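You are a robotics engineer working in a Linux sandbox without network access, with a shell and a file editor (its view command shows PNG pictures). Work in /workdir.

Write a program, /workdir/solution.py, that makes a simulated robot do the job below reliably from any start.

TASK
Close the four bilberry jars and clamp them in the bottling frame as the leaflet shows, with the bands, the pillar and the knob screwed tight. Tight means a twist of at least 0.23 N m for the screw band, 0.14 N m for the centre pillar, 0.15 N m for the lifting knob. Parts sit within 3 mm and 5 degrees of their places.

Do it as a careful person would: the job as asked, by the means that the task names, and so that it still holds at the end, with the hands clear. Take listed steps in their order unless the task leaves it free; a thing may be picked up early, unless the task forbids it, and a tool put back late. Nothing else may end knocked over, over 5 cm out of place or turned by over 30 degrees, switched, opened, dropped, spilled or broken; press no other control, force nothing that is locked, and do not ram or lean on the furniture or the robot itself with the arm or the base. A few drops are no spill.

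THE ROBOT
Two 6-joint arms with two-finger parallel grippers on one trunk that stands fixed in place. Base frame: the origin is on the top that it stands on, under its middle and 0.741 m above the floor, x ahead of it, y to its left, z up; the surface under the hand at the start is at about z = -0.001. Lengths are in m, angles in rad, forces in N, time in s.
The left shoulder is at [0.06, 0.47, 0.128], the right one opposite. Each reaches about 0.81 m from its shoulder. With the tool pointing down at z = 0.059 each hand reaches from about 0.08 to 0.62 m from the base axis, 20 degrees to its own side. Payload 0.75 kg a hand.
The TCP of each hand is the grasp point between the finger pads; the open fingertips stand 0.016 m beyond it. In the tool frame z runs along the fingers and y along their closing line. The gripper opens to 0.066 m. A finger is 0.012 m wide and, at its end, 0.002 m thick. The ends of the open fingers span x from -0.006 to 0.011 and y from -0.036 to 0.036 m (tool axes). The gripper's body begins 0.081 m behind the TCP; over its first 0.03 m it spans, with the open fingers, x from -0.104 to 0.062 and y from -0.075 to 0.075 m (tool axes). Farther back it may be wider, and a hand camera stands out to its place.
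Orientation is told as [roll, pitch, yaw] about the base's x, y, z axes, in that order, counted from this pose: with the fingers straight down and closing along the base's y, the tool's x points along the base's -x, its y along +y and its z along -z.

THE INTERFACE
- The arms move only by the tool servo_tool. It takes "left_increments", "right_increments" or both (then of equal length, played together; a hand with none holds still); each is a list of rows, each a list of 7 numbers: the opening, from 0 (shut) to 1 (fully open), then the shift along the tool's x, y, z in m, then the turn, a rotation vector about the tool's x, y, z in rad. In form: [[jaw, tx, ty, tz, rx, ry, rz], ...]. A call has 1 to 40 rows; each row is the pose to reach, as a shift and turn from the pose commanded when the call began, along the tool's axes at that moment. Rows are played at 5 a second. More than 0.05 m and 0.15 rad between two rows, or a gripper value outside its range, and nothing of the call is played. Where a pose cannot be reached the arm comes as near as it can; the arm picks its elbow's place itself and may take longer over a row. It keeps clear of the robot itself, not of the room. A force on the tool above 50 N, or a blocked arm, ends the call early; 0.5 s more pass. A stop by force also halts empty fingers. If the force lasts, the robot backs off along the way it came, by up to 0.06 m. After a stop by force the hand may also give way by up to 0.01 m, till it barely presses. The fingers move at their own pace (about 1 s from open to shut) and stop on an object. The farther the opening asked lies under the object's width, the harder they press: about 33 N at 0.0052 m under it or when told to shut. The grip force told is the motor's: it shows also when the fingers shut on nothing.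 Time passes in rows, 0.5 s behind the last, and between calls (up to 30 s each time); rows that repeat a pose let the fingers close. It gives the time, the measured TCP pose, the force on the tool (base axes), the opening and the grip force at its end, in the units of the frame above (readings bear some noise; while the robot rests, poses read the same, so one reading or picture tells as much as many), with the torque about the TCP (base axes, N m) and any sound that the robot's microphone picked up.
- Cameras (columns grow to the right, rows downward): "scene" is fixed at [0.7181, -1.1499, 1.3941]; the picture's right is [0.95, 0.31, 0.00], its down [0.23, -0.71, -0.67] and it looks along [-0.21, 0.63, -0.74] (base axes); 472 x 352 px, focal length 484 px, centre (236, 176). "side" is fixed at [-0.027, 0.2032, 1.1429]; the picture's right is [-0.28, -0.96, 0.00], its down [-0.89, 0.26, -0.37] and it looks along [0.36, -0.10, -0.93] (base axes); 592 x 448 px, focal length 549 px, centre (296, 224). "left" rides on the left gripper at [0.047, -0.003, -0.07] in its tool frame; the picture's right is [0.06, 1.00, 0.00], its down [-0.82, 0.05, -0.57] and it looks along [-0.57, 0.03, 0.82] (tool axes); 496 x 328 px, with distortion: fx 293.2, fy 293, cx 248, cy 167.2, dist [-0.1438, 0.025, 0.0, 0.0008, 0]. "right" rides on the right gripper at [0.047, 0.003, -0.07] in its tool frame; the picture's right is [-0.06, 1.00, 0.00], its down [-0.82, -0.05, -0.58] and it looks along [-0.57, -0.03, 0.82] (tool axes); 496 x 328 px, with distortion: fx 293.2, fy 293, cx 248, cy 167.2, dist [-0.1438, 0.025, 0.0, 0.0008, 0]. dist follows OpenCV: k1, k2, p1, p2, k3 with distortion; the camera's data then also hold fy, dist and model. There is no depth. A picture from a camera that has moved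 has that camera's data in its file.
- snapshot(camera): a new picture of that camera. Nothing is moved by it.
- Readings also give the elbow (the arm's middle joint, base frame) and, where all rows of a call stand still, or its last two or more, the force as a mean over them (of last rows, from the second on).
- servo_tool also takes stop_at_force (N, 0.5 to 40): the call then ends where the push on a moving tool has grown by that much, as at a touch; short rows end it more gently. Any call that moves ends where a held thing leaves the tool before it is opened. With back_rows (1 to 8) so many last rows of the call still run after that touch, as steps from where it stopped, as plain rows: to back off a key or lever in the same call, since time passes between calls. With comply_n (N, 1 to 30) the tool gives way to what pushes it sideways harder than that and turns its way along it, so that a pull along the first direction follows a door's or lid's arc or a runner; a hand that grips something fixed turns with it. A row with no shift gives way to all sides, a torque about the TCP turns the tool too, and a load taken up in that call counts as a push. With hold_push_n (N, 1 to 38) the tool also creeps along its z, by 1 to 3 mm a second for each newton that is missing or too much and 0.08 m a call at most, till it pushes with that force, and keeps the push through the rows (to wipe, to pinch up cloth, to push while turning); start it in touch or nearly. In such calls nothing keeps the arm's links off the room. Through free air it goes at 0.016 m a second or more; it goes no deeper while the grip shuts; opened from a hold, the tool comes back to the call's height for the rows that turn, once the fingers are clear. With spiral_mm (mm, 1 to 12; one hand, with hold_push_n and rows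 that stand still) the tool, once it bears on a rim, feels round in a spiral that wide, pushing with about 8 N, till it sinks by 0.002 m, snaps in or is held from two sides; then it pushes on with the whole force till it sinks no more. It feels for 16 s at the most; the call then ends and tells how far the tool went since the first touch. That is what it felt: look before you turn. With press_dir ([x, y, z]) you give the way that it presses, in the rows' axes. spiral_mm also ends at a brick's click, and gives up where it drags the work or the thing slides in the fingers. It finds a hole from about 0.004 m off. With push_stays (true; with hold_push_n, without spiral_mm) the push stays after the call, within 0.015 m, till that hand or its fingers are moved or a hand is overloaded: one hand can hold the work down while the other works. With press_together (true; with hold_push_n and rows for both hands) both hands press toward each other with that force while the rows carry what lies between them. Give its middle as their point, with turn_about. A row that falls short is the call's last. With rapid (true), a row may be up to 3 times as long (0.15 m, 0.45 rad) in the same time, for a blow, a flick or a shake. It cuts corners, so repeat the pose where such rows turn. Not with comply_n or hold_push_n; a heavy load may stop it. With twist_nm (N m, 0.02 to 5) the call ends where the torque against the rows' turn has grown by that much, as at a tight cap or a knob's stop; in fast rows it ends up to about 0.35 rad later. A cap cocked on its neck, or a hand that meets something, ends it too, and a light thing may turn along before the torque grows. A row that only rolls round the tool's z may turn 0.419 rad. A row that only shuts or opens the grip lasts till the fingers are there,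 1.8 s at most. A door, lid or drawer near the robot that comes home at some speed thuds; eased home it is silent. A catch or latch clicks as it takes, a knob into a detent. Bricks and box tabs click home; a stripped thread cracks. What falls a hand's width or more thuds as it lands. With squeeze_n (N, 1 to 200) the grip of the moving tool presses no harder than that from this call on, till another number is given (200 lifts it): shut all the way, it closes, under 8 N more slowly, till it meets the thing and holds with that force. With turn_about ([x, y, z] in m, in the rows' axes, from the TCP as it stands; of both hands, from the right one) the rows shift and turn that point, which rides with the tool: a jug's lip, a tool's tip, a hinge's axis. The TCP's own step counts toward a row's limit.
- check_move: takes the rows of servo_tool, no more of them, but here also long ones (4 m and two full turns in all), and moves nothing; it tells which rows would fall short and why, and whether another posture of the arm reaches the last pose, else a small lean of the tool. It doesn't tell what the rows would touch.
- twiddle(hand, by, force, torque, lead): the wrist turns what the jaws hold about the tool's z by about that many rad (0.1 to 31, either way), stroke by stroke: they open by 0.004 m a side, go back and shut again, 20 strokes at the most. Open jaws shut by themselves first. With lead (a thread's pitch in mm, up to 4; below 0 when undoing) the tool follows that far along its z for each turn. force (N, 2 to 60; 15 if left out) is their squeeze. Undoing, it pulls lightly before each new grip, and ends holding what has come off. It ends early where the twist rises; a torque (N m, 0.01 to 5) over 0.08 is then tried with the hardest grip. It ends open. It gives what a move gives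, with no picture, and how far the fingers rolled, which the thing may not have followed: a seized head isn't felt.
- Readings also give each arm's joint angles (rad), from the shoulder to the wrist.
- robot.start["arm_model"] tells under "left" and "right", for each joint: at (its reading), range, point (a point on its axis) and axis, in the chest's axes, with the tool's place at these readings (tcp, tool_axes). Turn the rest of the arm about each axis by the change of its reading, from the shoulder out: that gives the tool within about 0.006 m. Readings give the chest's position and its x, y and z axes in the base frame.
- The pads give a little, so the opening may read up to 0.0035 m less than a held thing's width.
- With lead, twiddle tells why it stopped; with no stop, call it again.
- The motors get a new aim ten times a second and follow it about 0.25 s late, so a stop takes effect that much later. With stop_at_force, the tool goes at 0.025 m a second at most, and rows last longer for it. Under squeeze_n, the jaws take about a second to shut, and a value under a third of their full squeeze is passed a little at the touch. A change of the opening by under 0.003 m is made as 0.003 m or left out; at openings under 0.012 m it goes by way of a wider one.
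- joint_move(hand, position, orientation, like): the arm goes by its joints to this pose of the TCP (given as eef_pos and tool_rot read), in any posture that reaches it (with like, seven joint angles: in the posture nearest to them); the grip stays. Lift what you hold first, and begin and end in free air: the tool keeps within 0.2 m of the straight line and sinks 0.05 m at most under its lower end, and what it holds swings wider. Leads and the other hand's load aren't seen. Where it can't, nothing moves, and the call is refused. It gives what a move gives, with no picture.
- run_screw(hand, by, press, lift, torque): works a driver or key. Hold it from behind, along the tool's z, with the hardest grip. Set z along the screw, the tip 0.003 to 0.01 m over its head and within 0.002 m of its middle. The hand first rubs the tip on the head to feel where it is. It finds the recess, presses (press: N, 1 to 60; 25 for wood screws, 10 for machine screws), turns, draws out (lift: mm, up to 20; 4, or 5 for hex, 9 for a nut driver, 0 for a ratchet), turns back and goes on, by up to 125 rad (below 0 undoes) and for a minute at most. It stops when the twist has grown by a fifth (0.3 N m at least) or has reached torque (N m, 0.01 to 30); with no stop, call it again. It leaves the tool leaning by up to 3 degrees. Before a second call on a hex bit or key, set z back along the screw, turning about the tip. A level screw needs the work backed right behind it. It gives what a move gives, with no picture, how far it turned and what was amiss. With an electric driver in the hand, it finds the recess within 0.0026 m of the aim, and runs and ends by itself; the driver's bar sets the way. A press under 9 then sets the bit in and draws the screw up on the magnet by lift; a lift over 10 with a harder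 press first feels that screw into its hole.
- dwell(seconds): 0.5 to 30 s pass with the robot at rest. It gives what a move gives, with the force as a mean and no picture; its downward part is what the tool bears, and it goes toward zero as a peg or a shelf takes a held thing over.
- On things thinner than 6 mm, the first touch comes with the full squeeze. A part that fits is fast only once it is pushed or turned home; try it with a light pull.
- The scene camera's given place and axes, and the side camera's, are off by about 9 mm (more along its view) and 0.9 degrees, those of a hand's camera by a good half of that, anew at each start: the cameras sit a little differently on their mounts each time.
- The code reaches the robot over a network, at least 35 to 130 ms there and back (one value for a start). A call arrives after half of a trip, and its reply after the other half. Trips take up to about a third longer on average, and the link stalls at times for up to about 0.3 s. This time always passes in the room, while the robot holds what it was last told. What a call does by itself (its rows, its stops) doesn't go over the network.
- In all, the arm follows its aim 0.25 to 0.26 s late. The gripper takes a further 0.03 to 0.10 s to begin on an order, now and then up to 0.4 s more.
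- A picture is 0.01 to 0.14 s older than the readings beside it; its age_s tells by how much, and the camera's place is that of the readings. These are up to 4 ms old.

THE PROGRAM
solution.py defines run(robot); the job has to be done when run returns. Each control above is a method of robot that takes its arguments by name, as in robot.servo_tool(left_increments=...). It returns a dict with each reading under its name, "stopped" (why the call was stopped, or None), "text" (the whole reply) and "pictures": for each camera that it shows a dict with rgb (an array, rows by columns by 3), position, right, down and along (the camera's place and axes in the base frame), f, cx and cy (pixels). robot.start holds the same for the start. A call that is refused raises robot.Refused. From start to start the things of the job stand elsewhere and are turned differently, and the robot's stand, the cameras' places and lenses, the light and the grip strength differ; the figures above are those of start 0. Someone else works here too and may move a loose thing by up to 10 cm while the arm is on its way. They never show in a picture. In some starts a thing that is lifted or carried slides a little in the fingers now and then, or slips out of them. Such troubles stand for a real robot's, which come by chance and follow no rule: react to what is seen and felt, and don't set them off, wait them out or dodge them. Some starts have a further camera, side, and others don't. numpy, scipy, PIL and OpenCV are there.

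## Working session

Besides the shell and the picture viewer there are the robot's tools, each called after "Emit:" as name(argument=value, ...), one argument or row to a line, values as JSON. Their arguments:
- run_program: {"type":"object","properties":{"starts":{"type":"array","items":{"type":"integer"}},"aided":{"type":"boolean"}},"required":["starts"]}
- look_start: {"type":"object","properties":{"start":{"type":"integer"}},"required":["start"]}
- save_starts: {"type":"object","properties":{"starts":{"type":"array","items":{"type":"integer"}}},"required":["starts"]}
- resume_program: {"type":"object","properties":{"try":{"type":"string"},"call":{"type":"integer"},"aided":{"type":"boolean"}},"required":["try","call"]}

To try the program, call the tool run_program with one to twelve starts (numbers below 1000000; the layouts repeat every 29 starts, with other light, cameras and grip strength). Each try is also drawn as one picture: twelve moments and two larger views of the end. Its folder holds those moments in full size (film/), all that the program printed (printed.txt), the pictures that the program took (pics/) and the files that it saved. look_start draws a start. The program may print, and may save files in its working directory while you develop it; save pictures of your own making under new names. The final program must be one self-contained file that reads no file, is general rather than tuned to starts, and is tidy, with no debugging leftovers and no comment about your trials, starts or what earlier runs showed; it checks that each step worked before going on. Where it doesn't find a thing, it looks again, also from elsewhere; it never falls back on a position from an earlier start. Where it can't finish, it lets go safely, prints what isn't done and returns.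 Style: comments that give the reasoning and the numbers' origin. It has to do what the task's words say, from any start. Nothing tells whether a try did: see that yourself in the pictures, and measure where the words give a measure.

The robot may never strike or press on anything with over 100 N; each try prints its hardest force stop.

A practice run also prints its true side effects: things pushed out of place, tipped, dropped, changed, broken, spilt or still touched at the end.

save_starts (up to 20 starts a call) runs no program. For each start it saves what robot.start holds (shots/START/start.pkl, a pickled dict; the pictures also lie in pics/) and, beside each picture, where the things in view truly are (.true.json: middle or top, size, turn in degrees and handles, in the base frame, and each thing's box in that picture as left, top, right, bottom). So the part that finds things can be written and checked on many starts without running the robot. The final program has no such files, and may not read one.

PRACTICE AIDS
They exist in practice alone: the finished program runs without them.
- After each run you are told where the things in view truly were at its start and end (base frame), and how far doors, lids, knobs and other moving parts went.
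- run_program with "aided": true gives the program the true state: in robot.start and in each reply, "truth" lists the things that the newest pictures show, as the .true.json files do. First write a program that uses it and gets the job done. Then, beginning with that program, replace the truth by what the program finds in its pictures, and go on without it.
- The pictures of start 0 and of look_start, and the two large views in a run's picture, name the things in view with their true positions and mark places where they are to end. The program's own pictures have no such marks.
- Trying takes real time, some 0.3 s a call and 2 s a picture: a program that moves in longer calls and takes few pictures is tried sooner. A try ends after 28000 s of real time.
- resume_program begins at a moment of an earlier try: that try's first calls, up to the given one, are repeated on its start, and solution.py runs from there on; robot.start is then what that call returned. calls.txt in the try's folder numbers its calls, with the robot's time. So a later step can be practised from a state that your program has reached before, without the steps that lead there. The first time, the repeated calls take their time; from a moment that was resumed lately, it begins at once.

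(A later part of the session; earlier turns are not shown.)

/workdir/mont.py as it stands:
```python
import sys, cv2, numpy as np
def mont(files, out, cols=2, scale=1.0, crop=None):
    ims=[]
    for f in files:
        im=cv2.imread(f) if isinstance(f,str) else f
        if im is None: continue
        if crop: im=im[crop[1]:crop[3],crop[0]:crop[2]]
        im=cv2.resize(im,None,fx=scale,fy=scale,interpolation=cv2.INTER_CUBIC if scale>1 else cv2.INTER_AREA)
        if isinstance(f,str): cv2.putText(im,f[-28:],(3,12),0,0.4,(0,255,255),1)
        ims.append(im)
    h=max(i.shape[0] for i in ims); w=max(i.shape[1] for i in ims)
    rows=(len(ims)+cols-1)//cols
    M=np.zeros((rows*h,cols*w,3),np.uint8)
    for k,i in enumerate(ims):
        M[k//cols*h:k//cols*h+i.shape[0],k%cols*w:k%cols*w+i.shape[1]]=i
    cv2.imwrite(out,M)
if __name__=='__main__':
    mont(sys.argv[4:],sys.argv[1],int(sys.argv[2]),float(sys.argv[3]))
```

View /workdir/tmp/a.png

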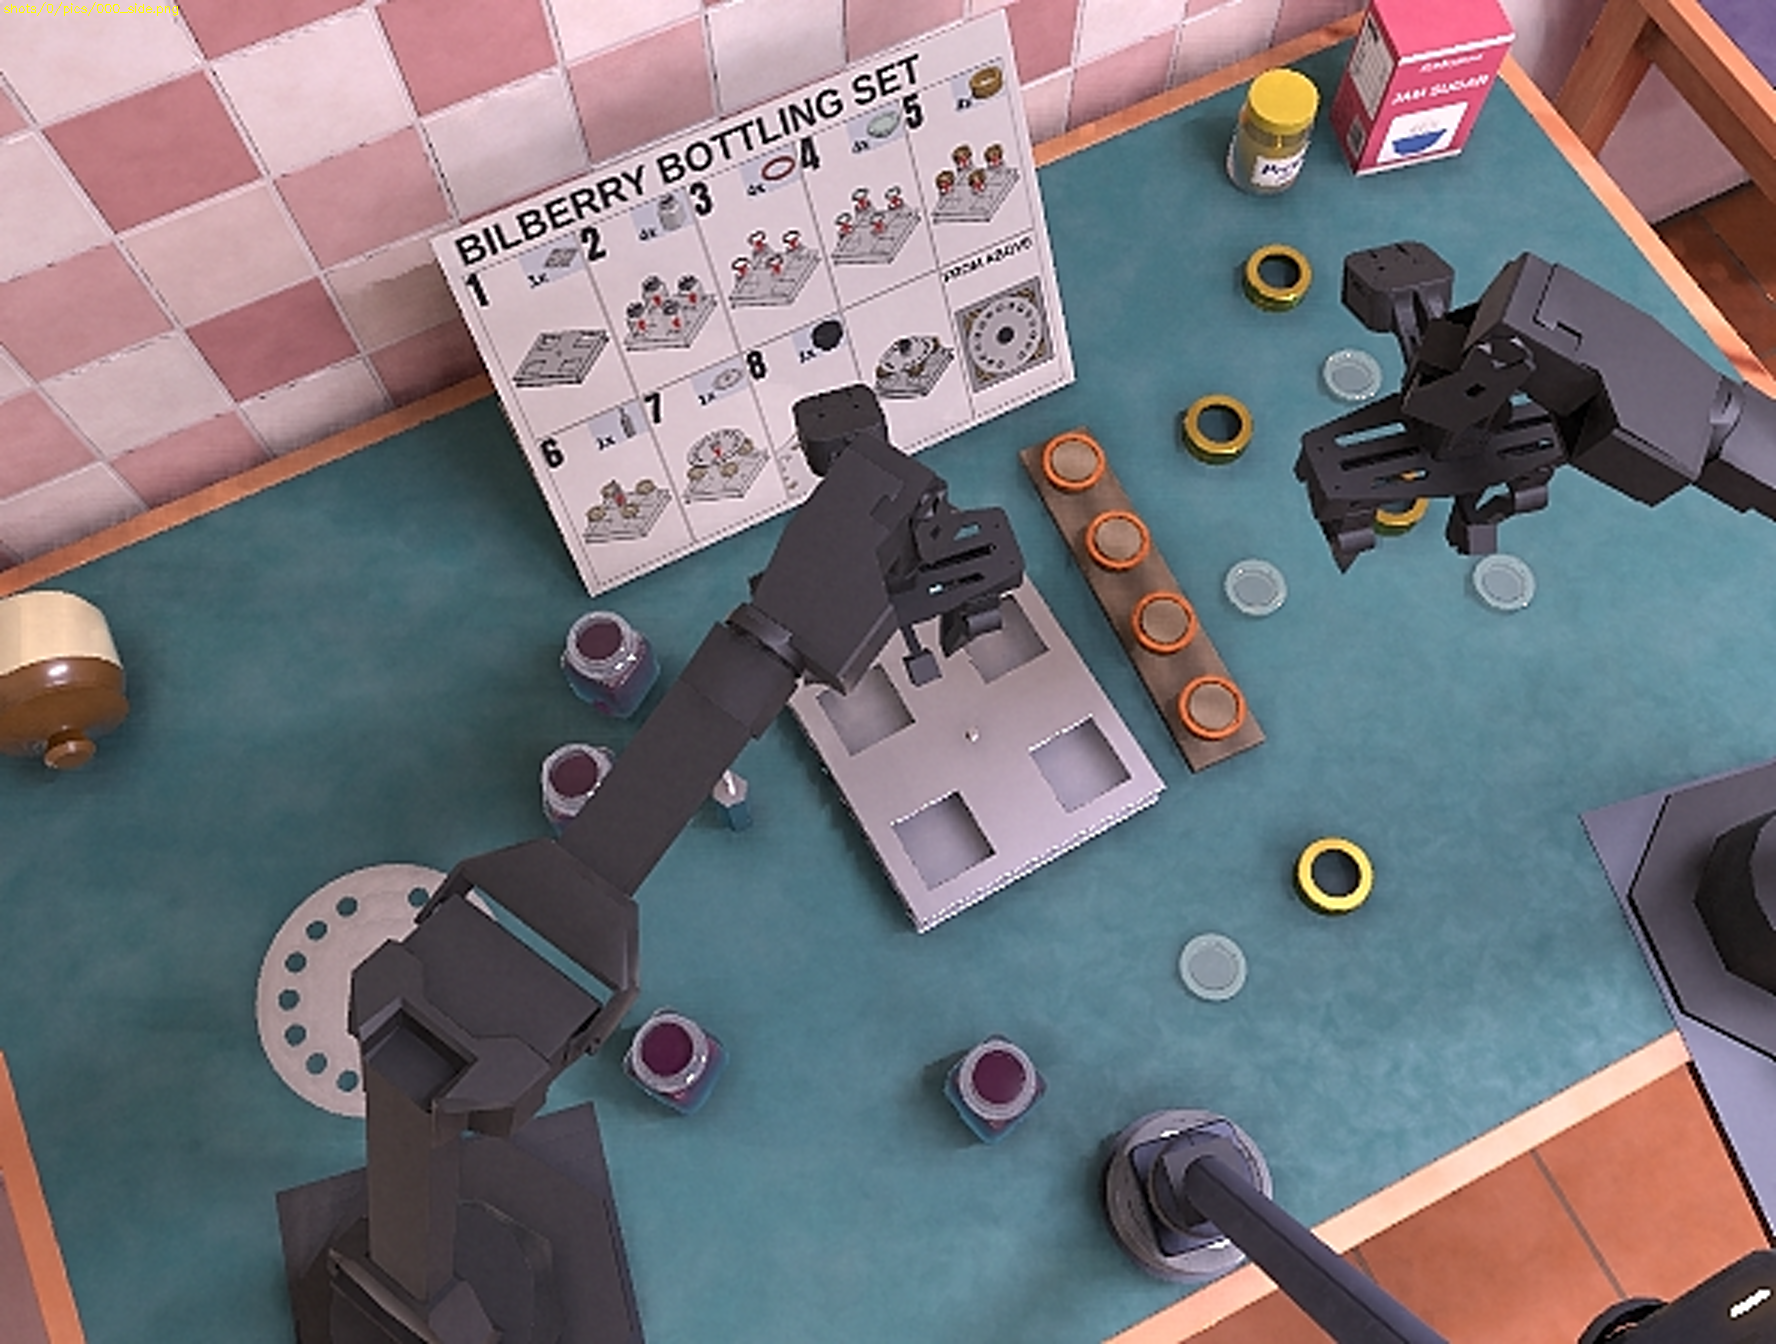

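View /workdir/tmp/b.png

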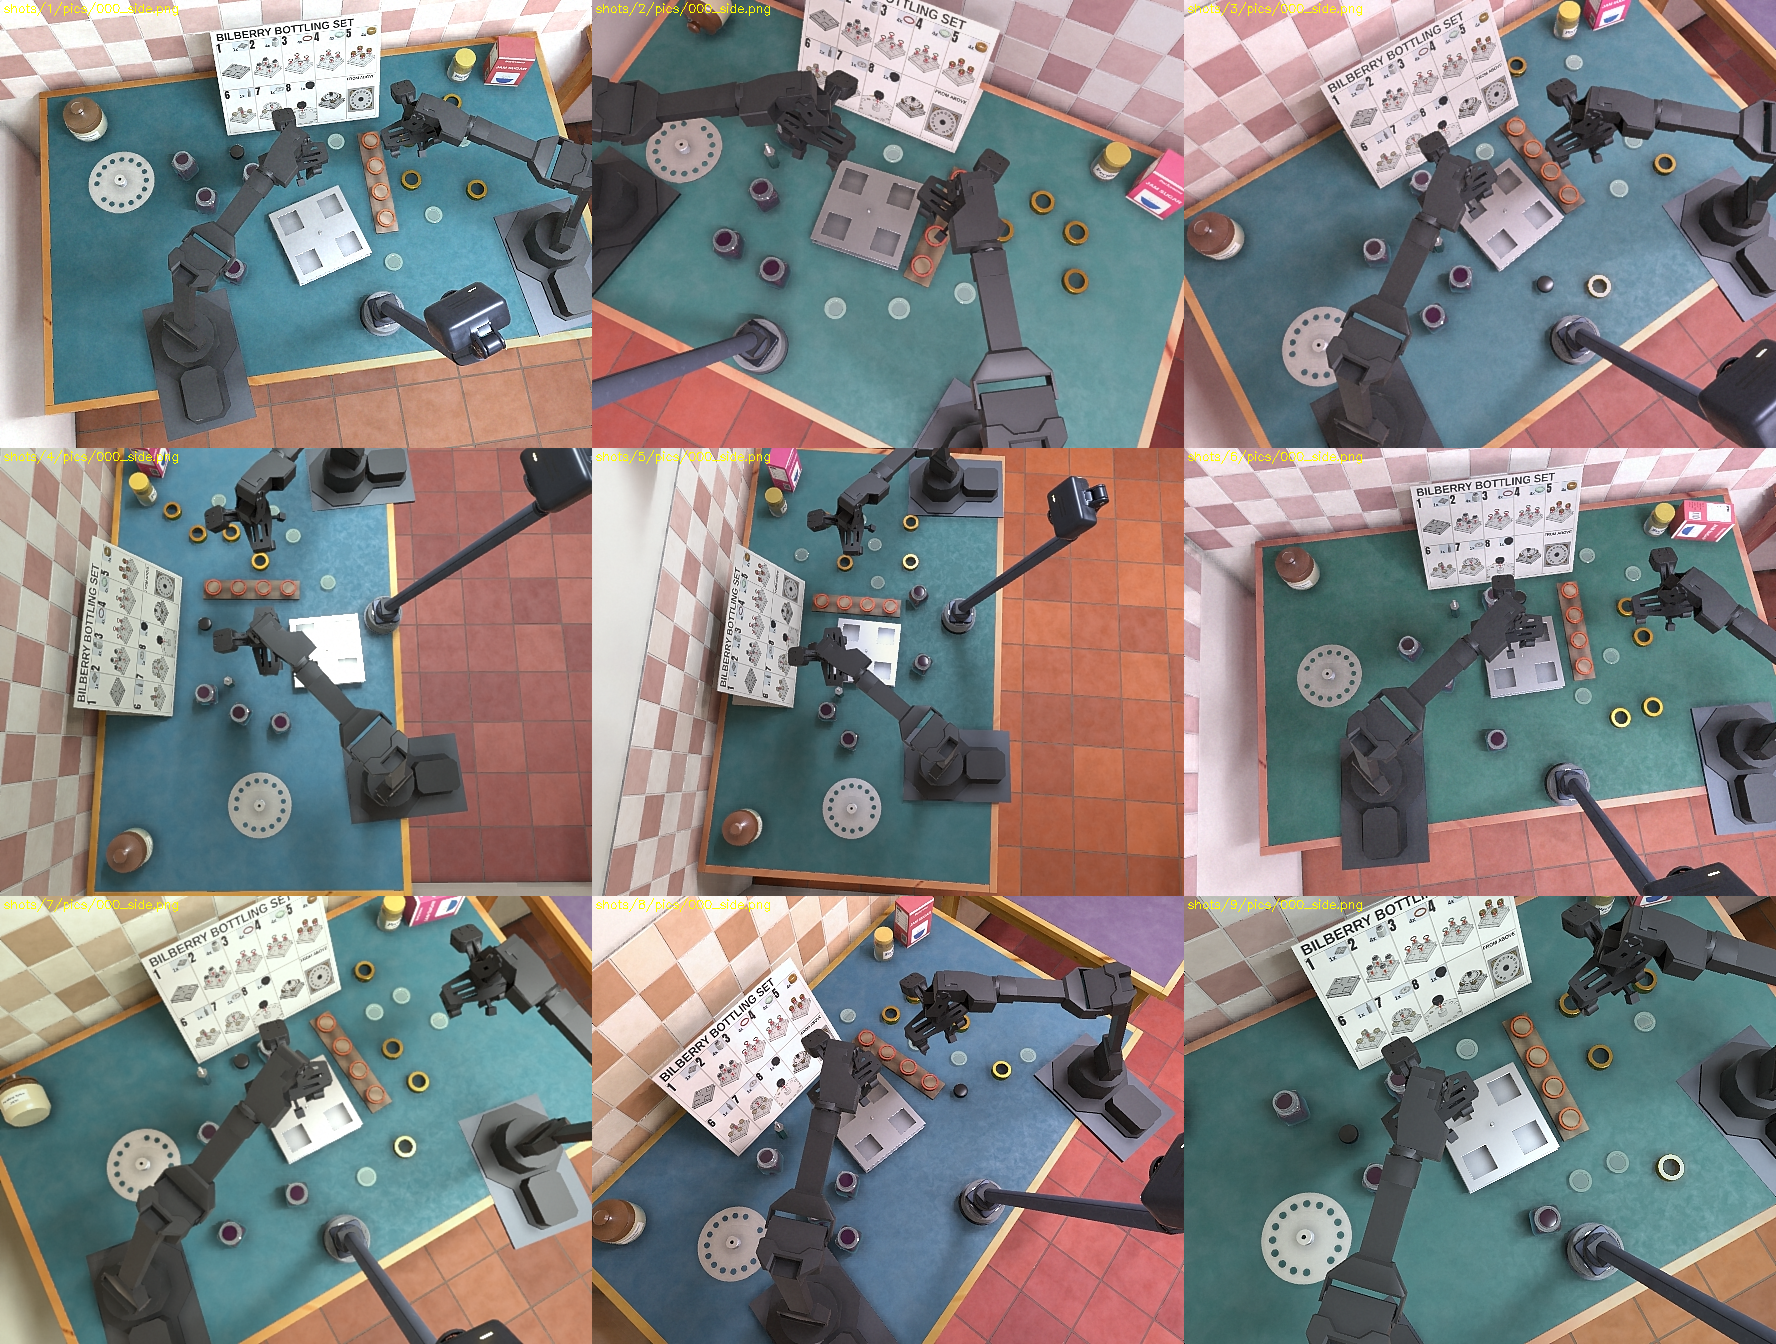

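View /workdir/tmp/c.png

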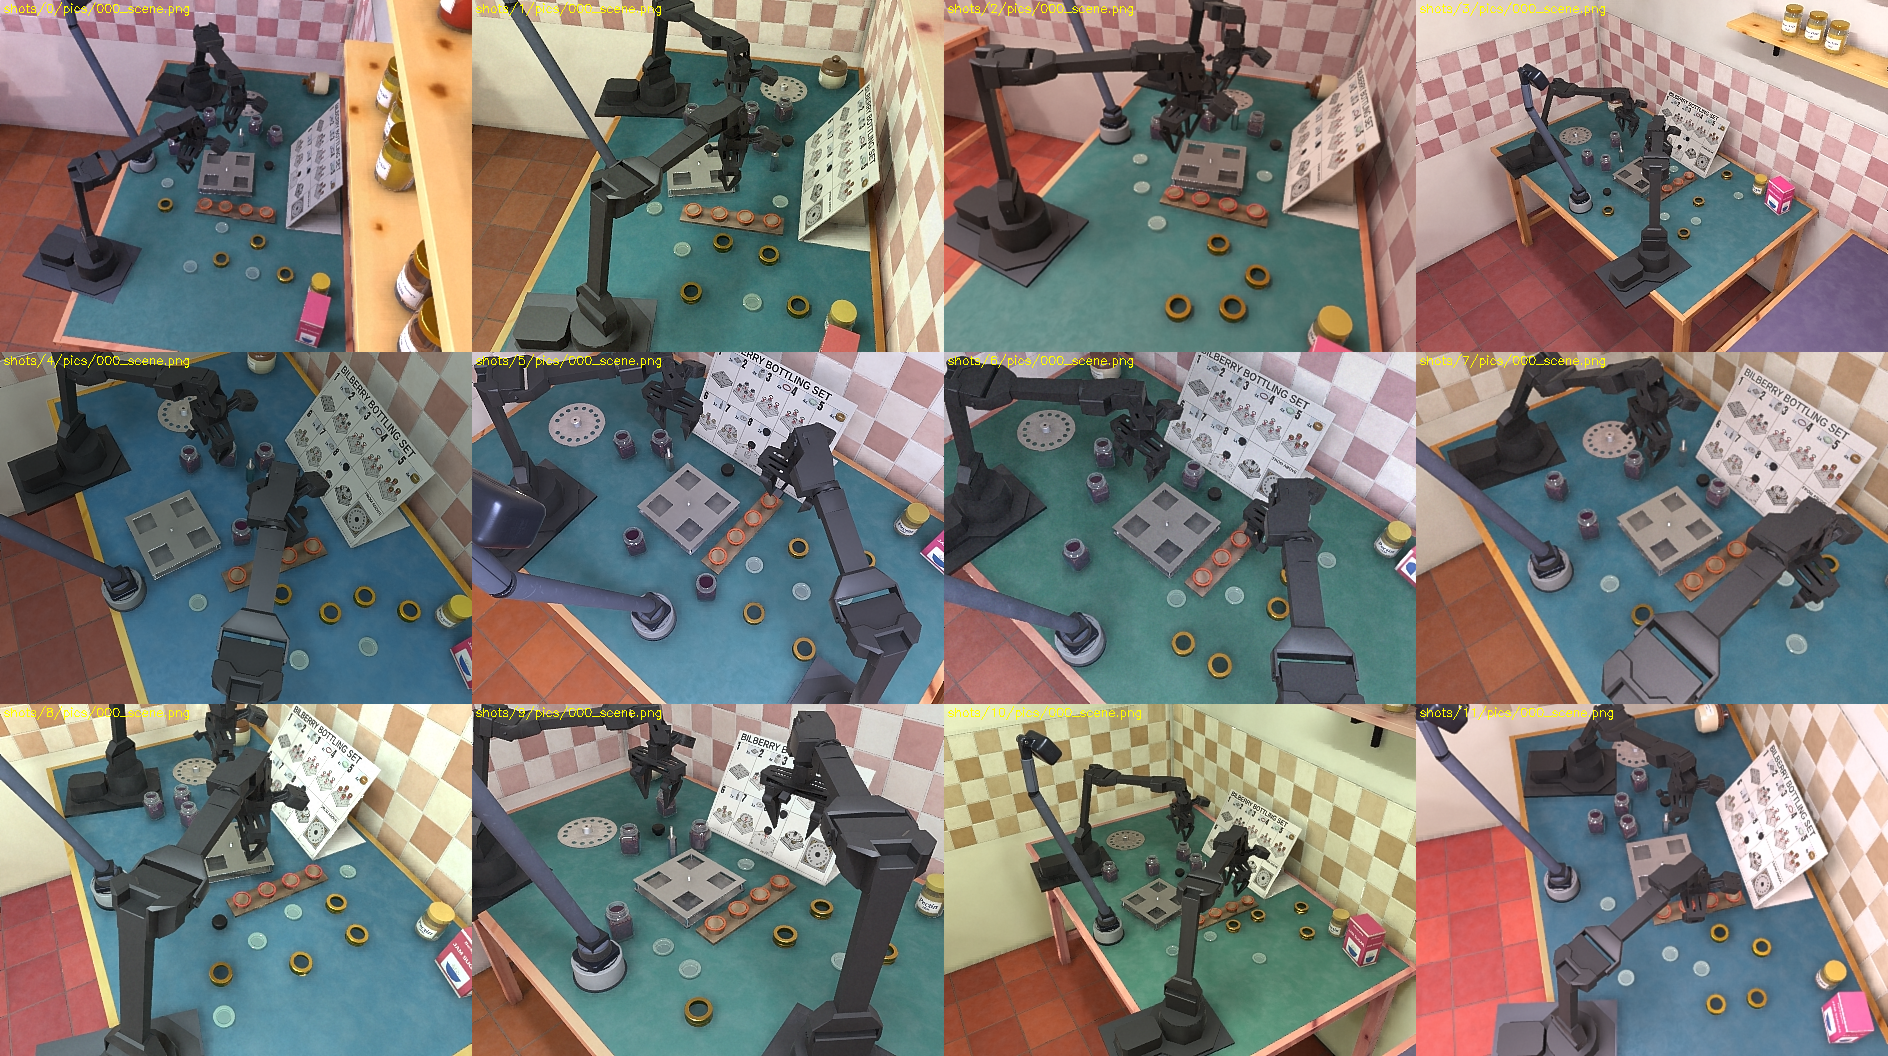

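```bash
cd /workdir; cat > stats.py <<'E'
import pickle, json, numpy as np
from scipy.spatial.transform import Rotation as Rot
np.set_printoptions(precision=3,suppress=True,linewidth=200)
R0=np.diag([-1.,1,-1])
for s in range(40):
    d=pickle.load(open(f'shots/{s}/start.pkl','rb'))
    out=[]
    for h in ['left']:
        R=Rot.from_euler('xyz',d[h+'_tool_rot']).as_matrix()@R0
        p=np.array(d[h+'_eef_pos']); c=d['pictures'][h]
        print(s,h,R.T@(c['position']-p),R.T@c['along'],R.T@c['right'],c['f'],c['rgb'].shape[:2],c.get('dist',[0])[:2], 'sh',d['arm_model']['left']['point'][1],d['chest position'][2], d['pictures']['side']['rgb'].shape[:2],d['pictures']['side']['f'])
E
python3 stats.py; python3 mont.py tmp/c.png 4 0.9 shots/{1,2,3,4,5,6,7,8}/pics/000_{left,right}.png
```

```text
0 left [ 0.046 -0.003 -0.07 ] [-0.574  0.036  0.818] [ 0.062  0.998 -0.001] 293.2 (328, 496) [-0.144  0.025] sh [0.06, 0.47, 0.0] 0.128 (448, 592) 548.7
1 left [ 0.047 -0.002 -0.071] [-0.574  0.035  0.818] [0.061 0.998 0.   ] 293.2 (328, 496) [-0.144  0.025] sh [0.06, 0.47, 0.0] 0.128 (448, 592) 615.4
2 left [ 0.046 -0.002 -0.07 ] [-0.575  0.035  0.817] [0.062 0.998 0.001] 293.2 (328, 496) [-0.144  0.025] sh [0.06, 0.47, 0.0] 0.1279 (448, 592) 532.3
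3 left [ 0.046 -0.002 -0.07 ] [-0.575  0.033  0.817] [0.058 0.998 0.   ] 293.2 (328, 496) [-0.144  0.025] sh [0.06, 0.47, 0.0] 0.128 (448, 592) 506.5
4 left [ 0.046 -0.002 -0.071] [-0.573  0.036  0.819] [ 0.06   0.998 -0.002] 293.2 (328, 496) [-0.144  0.025] sh [0.06, 0.47, 0.0] 0.1279 (448, 592) 429.6
5 left [ 0.046 -0.003 -0.07 ] [-0.574  0.036  0.818] [ 0.061  0.998 -0.001] 293.2 (328, 496) [-0.144  0.025] sh [0.06, 0.47, 0.0] 0.128 (448, 592) 494.8
6 left [ 0.047 -0.002 -0.07 ] [-0.574  0.036  0.818] [ 0.059  0.998 -0.002] 293.2 (328, 496) [-0.144  0.025] sh [0.06, 0.47, 0.0] 0.128 (448, 592) 448.1
7 left [ 0.046 -0.002 -0.07 ] [-0.573  0.034  0.819] [0.061 0.998 0.002] 293.2 (328, 496) [-0.144  0.025] sh [0.06, 0.47, 0.0] 0.128 (448, 592) 473.8
8 left [ 0.046 -0.003 -0.07 ] [-0.573  0.035  0.819] [ 0.061  0.998 -0.   ] 293.2 (328, 496) [-0.144  0.025] sh [0.06, 0.47, 0.0] 0.1279 (448, 592) 443.8
9 left [ 0.046 -0.003 -0.071] [-0.573  0.032  0.819] [0.059 0.998 0.002] 293.2 (328, 496) [-0.144  0.025] sh [0.06, 0.47, 0.0] 0.1281 (448, 592) 570.2
10 left [ 0.046 -0.003 -0.07 ] [-0.574  0.034  0.818] [0.06  0.998 0.   ] 293.2 (328, 496) [-0.144  0.025] sh [0.06, 0.47, 0.0] 0.1281 (448, 592) 445.6
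11 left [ 0.046 -0.002 -0.071] [-0.574  0.037  0.818] [ 0.061  0.998 -0.002] 293.2 (328, 496) [-0.144  0.025] sh [0.06, 0.47, 0.0] 0.1279 (448, 592) 515.5
12 left [ 0.046 -0.003 -0.071] [-0.572  0.033  0.819] [0.059 0.998 0.001] 293.2 (328, 496) [-0.144  0.025] sh [0.06, 0.47, 0.0] 0.128 (448, 592) 419.2
13 left [ 0.046 -0.003 -0.07 ] [-0.574  0.035  0.818] [ 0.06   0.998 -0.001] 293.2 (328, 496) [-0.144  0.025] sh [0.06, 0.47, 0.0] 0.1281 (448, 592) 615.4
14 left [ 0.046 -0.003 -0.07 ] [-0.575  0.034  0.818] [0.059 0.998 0.   ] 293.2 (328, 496) [-0.144  0.025] sh [0.06, 0.47, 0.0] 0.1279 (448, 592) 405.7
15 left [ 0.047 -0.002 -0.07 ] [-0.574  0.035  0.818] [ 0.059  0.998 -0.002] 293.2 (328, 496) [-0.144  0.025] sh [0.06, 0.47, 0.0] 0.1282 (448, 592) 492.2
16 left [ 0.046 -0.002 -0.07 ] [-0.575  0.033  0.818] [0.061 0.998 0.002] 293.2 (328, 496) [-0.144  0.025] sh [0.06, 0.47, 0.0] 0.1279 (448, 592) 615.4
17 left [ 0.047 -0.002 -0.07 ] [-0.574  0.034  0.818] [0.061 0.998 0.001] 293.2 (328, 496) [-0.144  0.025] sh [0.06, 0.47, 0.0] 0.128 (448, 592) 405.7
18 left [ 0.046 -0.002 -0.07 ] [-0.574  0.035  0.818] [0.06  0.998 0.   ] 293.2 (328, 496) [-0.144  0.025] sh [0.06, 0.47, 0.0] 0.128 (448, 592) 367.0
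19 left [ 0.046 -0.003 -0.07 ] [-0.573  0.035  0.819] [ 0.061  0.998 -0.   ] 293.2 (328, 496) [-0.144  0.025] sh [0.06, 0.47, 0.0] 0.128 (448, 592) 495.3
20 left [ 0.046 -0.002 -0.07 ] [-0.572  0.034  0.82 ] [0.059 0.998 0.   ] 293.2 (328, 496) [-0.144  0.025] sh [0.06, 0.47, 0.0] 0.1281 (448, 592) 577.1
21 left [ 0.047 -0.002 -0.07 ] [-0.573  0.035  0.819] [ 0.06   0.998 -0.001] 293.2 (328, 496) [-0.144  0.025] sh [0.06, 0.47, 0.0] 0.128 (448, 592) 364.8
22 left [ 0.047 -0.003 -0.07 ] [-0.576  0.034  0.817] [0.06  0.998 0.001] 293.2 (328, 496) [-0.144  0.025] sh [0.06, 0.47, 0.0] 0.128 (448, 592) 551.1
23 left [ 0.046 -0.002 -0.07 ] [-0.574  0.033  0.818] [0.058 0.998 0.   ] 293.2 (328, 496) [-0.144  0.025] sh [0.06, 0.47, 0.0] 0.128 (448, 592) 358.5
24 left [ 0.046 -0.002 -0.07 ] [-0.574  0.036  0.818] [ 0.061  0.998 -0.   ] 293.2 (328, 496) [-0.144  0.025] sh [0.06, 0.47, 0.0] 0.128 (448, 592) 452.7
25 left [ 0.046 -0.003 -0.07 ] [-0.573  0.035  0.819] [0.062 0.998 0.   ] 293.2 (328, 496) [-0.144  0.025] sh [0.06, 0.47, 0.0] 0.128 (448, 592) 494.8
26 left [ 0.047 -0.002 -0.07 ] [-0.575  0.033  0.818] [0.057 0.998 0.   ] 293.2 (328, 496) [-0.144  0.025] sh [0.06, 0.47, 0.0] 0.1282 (448, 592) 533.0
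27 left [ 0.046 -0.003 -0.07 ] [-0.575  0.034  0.818] [0.06  0.998 0.   ] 293.2 (328, 496) [-0.144  0.025] sh [0.06, 0.47, 0.0] 0.1279 (448, 592) 420.3
28 left [ 0.046 -0.003 -0.071] [-0.573  0.035  0.819] [0.061 0.998 0.   ] 293.2 (328, 496) [-0.144  0.025] sh [0.06, 0.47, 0.0] 0.1281 (448, 592) 615.4
29 left [ 0.046 -0.003 -0.07 ] [-0.573  0.034  0.819] [0.059 0.998 0.001] 293.2 (328, 496) [-0.144  0.025] sh [0.06, 0.47, 0.0] 0.1279 (448, 592) 503.7
30 left [ 0.046 -0.002 -0.07 ] [-0.575  0.035  0.818] [ 0.06   0.998 -0.001] 293.2 (328, 496) [-0.144  0.025] sh [0.06, 0.47, 0.0] 0.1279 (448, 592) 374.4
31 left [ 0.046 -0.003 -0.07 ] [-0.573  0.034  0.819] [0.06  0.998 0.001] 293.2 (328, 496) [-0.144  0.025] sh [0.06, 0.47, 0.0] 0.128 (448, 592) 615.4
32 left [ 0.046 -0.002 -0.07 ] [-0.574  0.034  0.818] [ 0.06   0.998 -0.   ] 293.2 (328, 496) [-0.144  0.025] sh [0.06, 0.47, 0.0] 0.1281 (448, 592) 615.4
33 left [ 0.046 -0.002 -0.07 ] [-0.573  0.036  0.819] [ 0.06   0.998 -0.002] 293.2 (328, 496) [-0.144  0.025] sh [0.06, 0.47, 0.0] 0.128 (448, 592) 563.4
34 left [ 0.046 -0.003 -0.07 ] [-0.574  0.035  0.818] [ 0.06   0.998 -0.001] 293.2 (328, 496) [-0.144  0.025] sh [0.06, 0.47, 0.0] 0.128 (448, 592) 516.4
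35 left [ 0.047 -0.003 -0.07 ] [-0.575  0.035  0.817] [0.061 0.998 0.   ] 293.2 (328, 496) [-0.144  0.025] sh [0.06, 0.47, 0.0] 0.1282 (448, 592) 615.4
36 left [ 0.047 -0.002 -0.07 ] [-0.573  0.032  0.819] [0.059 0.998 0.002] 293.2 (328, 496) [-0.144  0.025] sh [0.06, 0.47, 0.0] 0.128 (448, 592) 521.2
37 left [ 0.046 -0.002 -0.07 ] [-0.573  0.034  0.819] [0.06  0.998 0.001] 293.2 (328, 496) [-0.144  0.025] sh [0.06, 0.47, 0.0] 0.1281 (448, 592) 551.1
38 left [ 0.046 -0.002 -0.07 ] [-0.573  0.036  0.819] [ 0.06   0.998 -0.001] 293.2 (328, 496) [-0.144  0.025] sh [0.06, 0.47, 0.0] 0.1281 (448, 592) 615.4
39 left [ 0.047 -0.003 -0.07 ] [-0.573  0.034  0.819] [0.061 0.998 0.   ] 293.2 (328, 496) [-0.144  0.025] sh [0.06, 0.47, 0.0] 0.1278 (448, 592) 576.1
```

View /workdir/tmp/c.png

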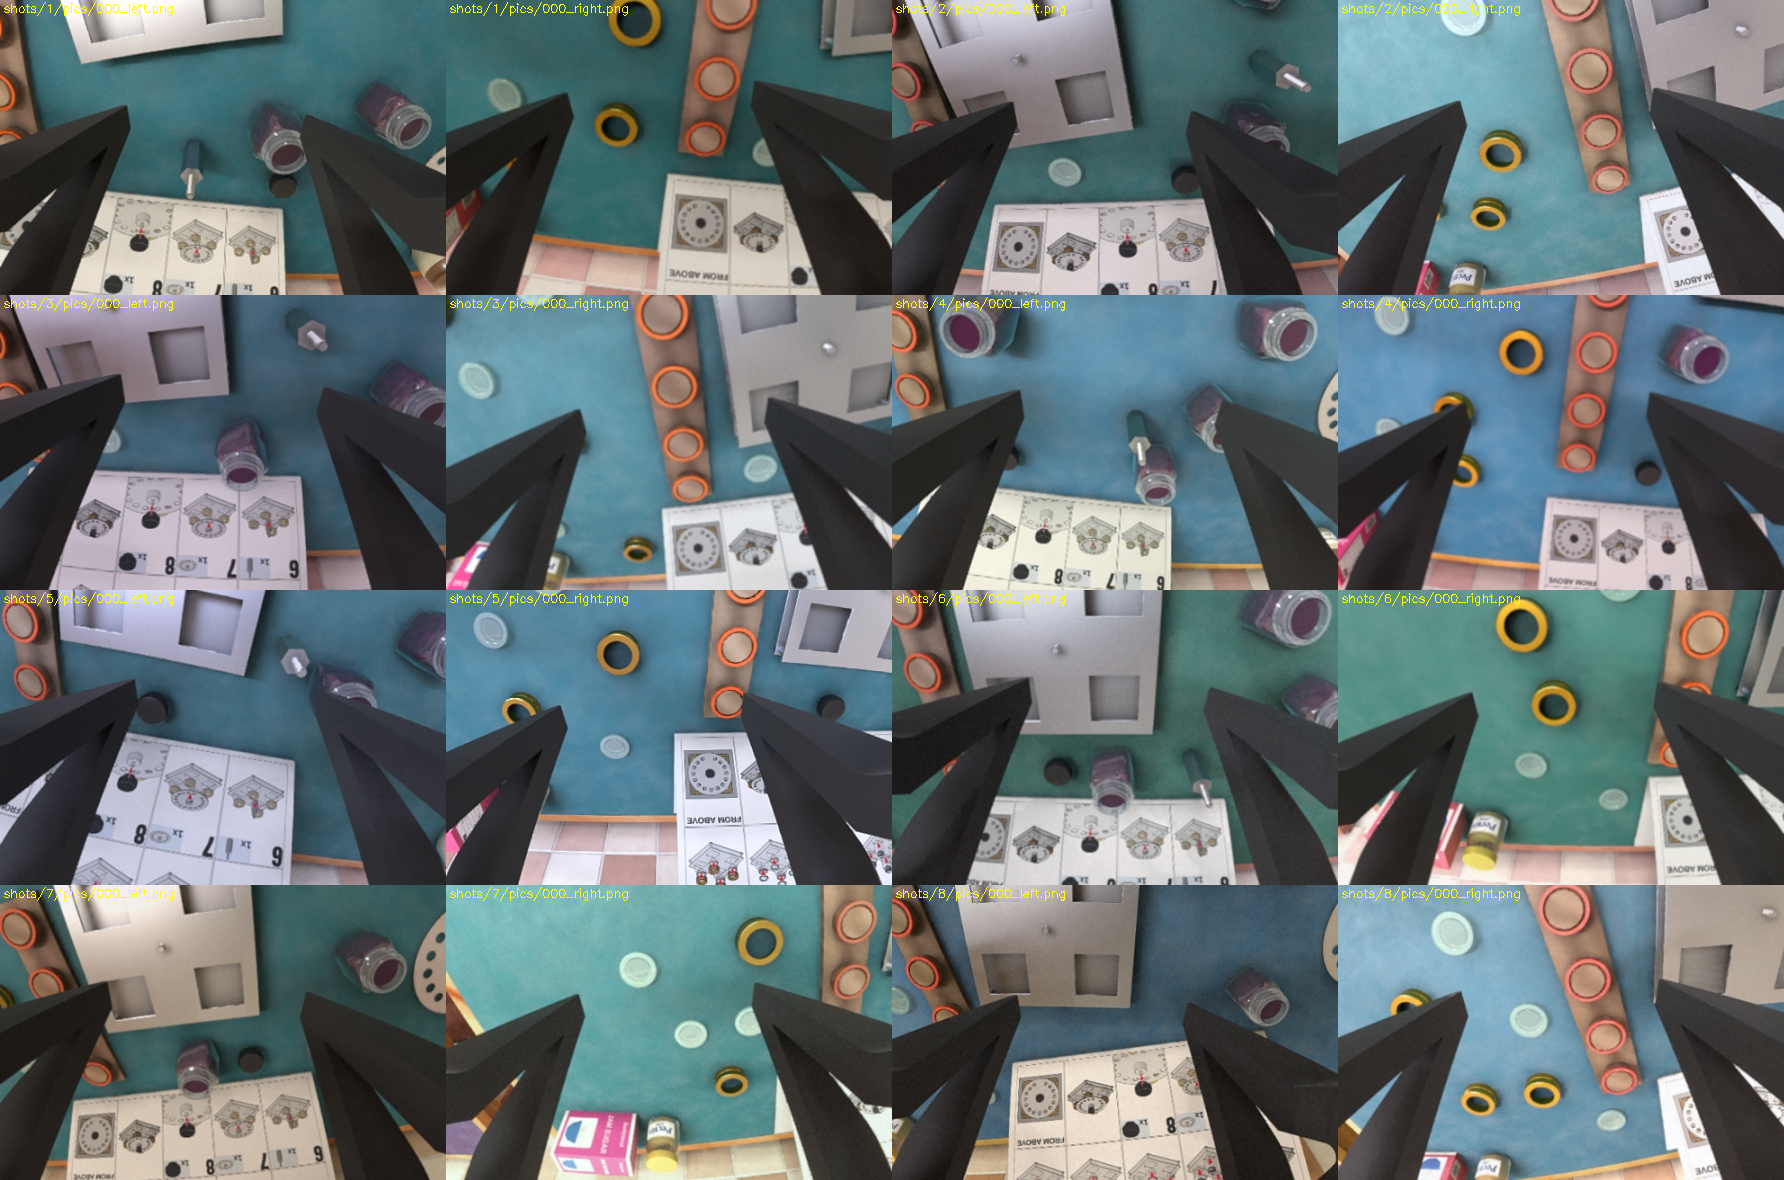

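```bash
cd /workdir; python3 -c "import matplotlib; print(matplotlib.__version__)"; pip list 2>/dev/null | head -40; which gcc g++ cc; cat > stats2.py <<'E'
import pickle, json, numpy as np, cv2
from collections import defaultdict
A=defaultdict(list)
im=np.full((900,1500,3),255,np.uint8)
col={'bottling frame':(90,90,90),'bilberry jar':(160,0,160),'sealing ring':(0,100,255),'glass disc':(200,200,0),'keeper plate':(0,0,0),'screw band':(0,200,220)}
P=lambda x,y:(int(750-y*1100),int(820-x*1100))
for x in np.arange(0,.71,.1): cv2.line(im,P(x,-.7),P(x,.7),(220,220,220)); cv2.putText(im,'%.1f'%x,P(x,.67),0,.5,(0,0,0))
for y in np.arange(-.6,.61,.1): cv2.line(im,P(-.05,y),P(.7,y),(220,220,220)); cv2.putText(im,'%.1f'%y,P(-.06,y),0,.5,(0,0,0))
for s in range(40):
    T={}
    for c in ['scene','side','left','right']:
        for t in json.load(open(f'shots/{s}/pics/000_{c}.true.json'))['things']:
            T[(t['name'],tuple(t['centre']))]=t
    for t in T.values():
        A[t['name']].append(t['centre']+t['size']+[t['yaw'],t['tilt']]+t['foot_top_z'])
        cv2.circle(im,P(*t['centre'][:2]),6,col.get(t['name'],(0,0,255)),-1)
    fr=[t for t in T.values() if t['name']=='bottling frame'][0]
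    print(s,len(T),fr['centre'],fr['yaw'],fr['foot_top_z'],end=' | ' if s%2==0 else '\n')
for y in (.47,-.47): cv2.circle(im,P(.06,y),20,(0,0,255),2)
np.set_printoptions(precision=3,suppress=True,linewidth=200)
for k,v in A.items():
    v=np.array(v); print(k,len(v)); print(' ',v.min(0)); print(' ',v.max(0))
cv2.imwrite('tmp/a.png',im)
E
python3 stats2.py
```

```text
0 16 [0.336, 0.044, 0.022] -77.0 [-0.001, 0.045] | 1 16 [0.236, 0.095, 0.018] -171.0 [-0.005, 0.041]
2 16 [0.362, -0.022, 0.014] -75.0 [-0.009, 0.037] | 3 16 [0.335, -0.011, 0.02] -80.0 [-0.003, 0.043]
4 16 [0.18, 0.089, 0.02] -91.0 [-0.003, 0.043] | 5 16 [0.293, 0.127, 0.015] -95.0 [-0.008, 0.038]
6 16 [0.347, 0.08, 0.013] -87.0 [-0.01, 0.036] | 7 16 [0.321, -0.019, 0.022] -82.0 [-0.001, 0.045]
8 16 [0.341, 0.078, 0.013] -89.0 [-0.01, 0.036] | 9 16 [0.314, 0.012, 0.022] -99.0 [-0.001, 0.045]
10 16 [0.22, 0.073, 0.017] -71.0 [-0.006, 0.04] | 11 16 [0.313, 0.053, 0.014] -81.0 [-0.009, 0.037]
12 16 [0.351, 0.031, 0.019] -91.0 [-0.004, 0.042] | 13 16 [0.315, 0.015, 0.021] -104.0 [-0.002, 0.044]
14 16 [0.357, 0.069, 0.02] -103.0 [-0.003, 0.043] | 15 16 [0.365, 0.107, 0.021] -86.0 [-0.002, 0.044]
16 16 [0.331, 0.116, 0.02] -109.0 [-0.003, 0.043] | 17 16 [0.346, 0.07, 0.018] -84.0 [-0.005, 0.041]
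18 16 [0.256, 0.095, 0.019] -7.0 [-0.004, 0.042] | 19 16 [0.318, 0.051, 0.02] -79.0 [-0.003, 0.043]
20 16 [0.326, 0.009, 0.02] -100.0 [-0.003, 0.043] | 21 16 [0.261, 0.158, 0.015] -99.0 [-0.008, 0.038]
22 16 [0.373, 0.03, 0.017] -94.0 [-0.006, 0.04] | 23 16 [0.371, 0.008, 0.023] -98.0 [0.0, 0.046]
24 16 [0.221, 0.136, 0.013] 177.0 [-0.01, 0.036] | 25 16 [0.358, 0.054, 0.02] -90.0 [-0.003, 0.043]
26 16 [0.39, 0.033, 0.021] -97.0 [-0.002, 0.044] | 27 16 [0.189, 0.164, 0.022] -104.0 [-0.001, 0.045]
28 16 [0.363, 0.138, 0.017] 159.0 [-0.006, 0.04] | 29 16 [0.336, 0.044, 0.022] -77.0 [-0.001, 0.045]
30 16 [0.236, 0.095, 0.018] -171.0 [-0.005, 0.041] | 31 16 [0.362, -0.022, 0.014] -75.0 [-0.009, 0.037]
32 16 [0.335, -0.011, 0.02] -80.0 [-0.003, 0.043] | 33 16 [0.18, 0.089, 0.02] -91.0 [-0.003, 0.043]
34 16 [0.293, 0.127, 0.015] -95.0 [-0.008, 0.038] | 35 16 [0.347, 0.08, 0.013] -87.0 [-0.01, 0.036]
36 16 [0.321, -0.019, 0.022] -82.0 [-0.001, 0.045] | 37 16 [0.341, 0.078, 0.013] -89.0 [-0.01, 0.036]
38 16 [0.314, 0.012, 0.022] -100.0 [-0.001, 0.045] | 39 16 [0.22, 0.073, 0.017] -71.0 [-0.006, 0.04]
bottling frame 40
  [   0.18    -0.022    0.013    0.2      0.2      0.046 -171.       0.      -0.01     0.036]
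  [  0.39    0.164   0.023   0.2     0.2     0.046 177.      0.      0.      0.046]
bilberry jar 160
  [  -0.058   -0.06     0.031    0.052    0.052    0.081 -174.       0.      -0.01     0.071]
  [  0.583   0.457   0.041   0.052   0.052   0.081 179.      0.      0.      0.081]
sealing ring 160
  [   0.112   -0.204    0.016    0.047    0.047    0.004 -108.       0.       0.014    0.018]
  [  0.545   0.007   0.026   0.047   0.047   0.004 -77.      0.      0.024   0.028]
glass disc 160
  [  -0.106   -0.435   -0.004    0.046    0.046    0.012 -169.       0.      -0.01     0.003]
  [  0.673   0.146   0.006   0.046   0.046   0.012 177.      0.      0.      0.012]
keeper plate 40
  [   0.238    0.377    0.001    0.176    0.176    0.022 -180.       0.      -0.01     0.012]
  [  0.522   0.646   0.011   0.176   0.176   0.022 177.      0.      0.      0.022]
screw band 80
  [  -0.021   -0.476    0.       0.053    0.053    0.02  -180.       0.      -0.01     0.01 ]
  [  0.6     0.      0.01    0.053   0.053   0.02  179.      0.      0.      0.02 ]Traceback (most recent call last):
  File "<string>", line 1, in <module>
    import matplotlib; print(matplotlib.__version__)
    ^^^^^^^^^^^^^^^^^
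ModuleNotFoundError: No module named 'matplotlib'
which: no gcc in (/usr/local/sbin:/usr/local/bin:/usr/sbin:/usr/bin:/sbin:/bin)
which: no g++ in (/usr/local/sbin:/usr/local/bin:/usr/sbin:/usr/bin:/sbin:/bin)
which: no cc in (/usr/local/sbin:/usr/local/bin:/usr/sbin:/usr/bin:/sbin:/bin)
```

View /workdir/tmp/a.png

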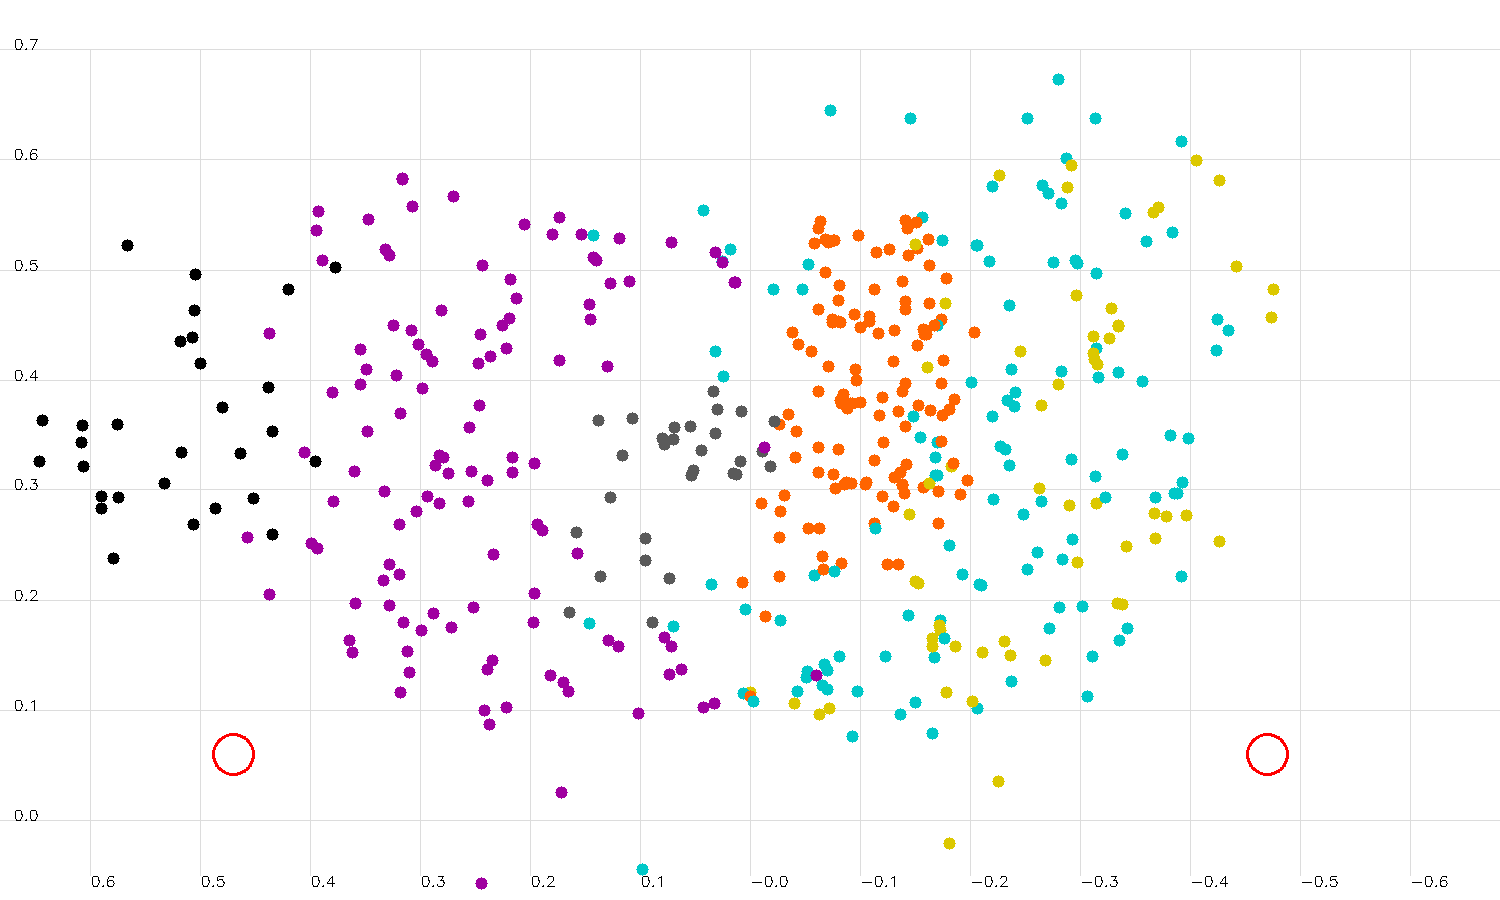

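```bash
cd /workdir; cat > solution.py <<'E'
import numpy as np, pickle, time, os, sys
from scipy.spatial.transform import Rotation as Rot
def run(robot):
    print(os.getcwd(), sys.version)
    print([t['name'] for t in robot.start.get('truth',[])])
    r=robot.servo_tool(left_increments=[[1,0,0,-0.02,0,0,0],[1,0,0,-0.04,0,0,0]])
    print(r['text']); print(list(r.keys()), list(r['pictures'].keys()))
    r=robot.servo_tool(left_increments=[[1,0,0,0,0,0,0]])
    print(r['left_eef_pos'],r['left_tool_rot'],r['time'])
    r=robot.servo_tool(left_increments=[[1,0,0,0,0,0,0]])
    print(r['left_eef_pos'],r['left_tool_rot'],r['time'])
    for k in range(8):
        r=robot.servo_tool(left_increments=[[1,0,0,0.002,0,0,0]])
        print(r['left_eef_pos'],r['left_tool_rot'],r['time'],r['left_wrist_force'],r['left_joint angles'])
    for k in range(8):
        r=robot.servo_tool(left_increments=[[1,0.001,0,0,0,0,0]])
        print(r['left_eef_pos'],r['left_tool_rot'],r['time'],r['left_wrist_force'],r['left_joint angles'])
    for k in range(8):
        r=robot.servo_tool(left_increments=[[1,-0.001,0,0,0,0,0]])
        print(r['left_eef_pos'],r['left_tool_rot'],r['time'],r['left_wrist_force'],r['left_joint angles'])
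    r=robot.snapshot(camera='left')
    print(r['text']); print(list(r.keys()))
    r=robot.check_move(left_increments=[[1,-0.3,0,0,0,0,0]])
    print(r['text']); print(list(r.keys()))
    r=robot.dwell(seconds=0.5)
    print(r['text'][:300]); print(list(r.keys()))
E
```

```text
(no output)
```

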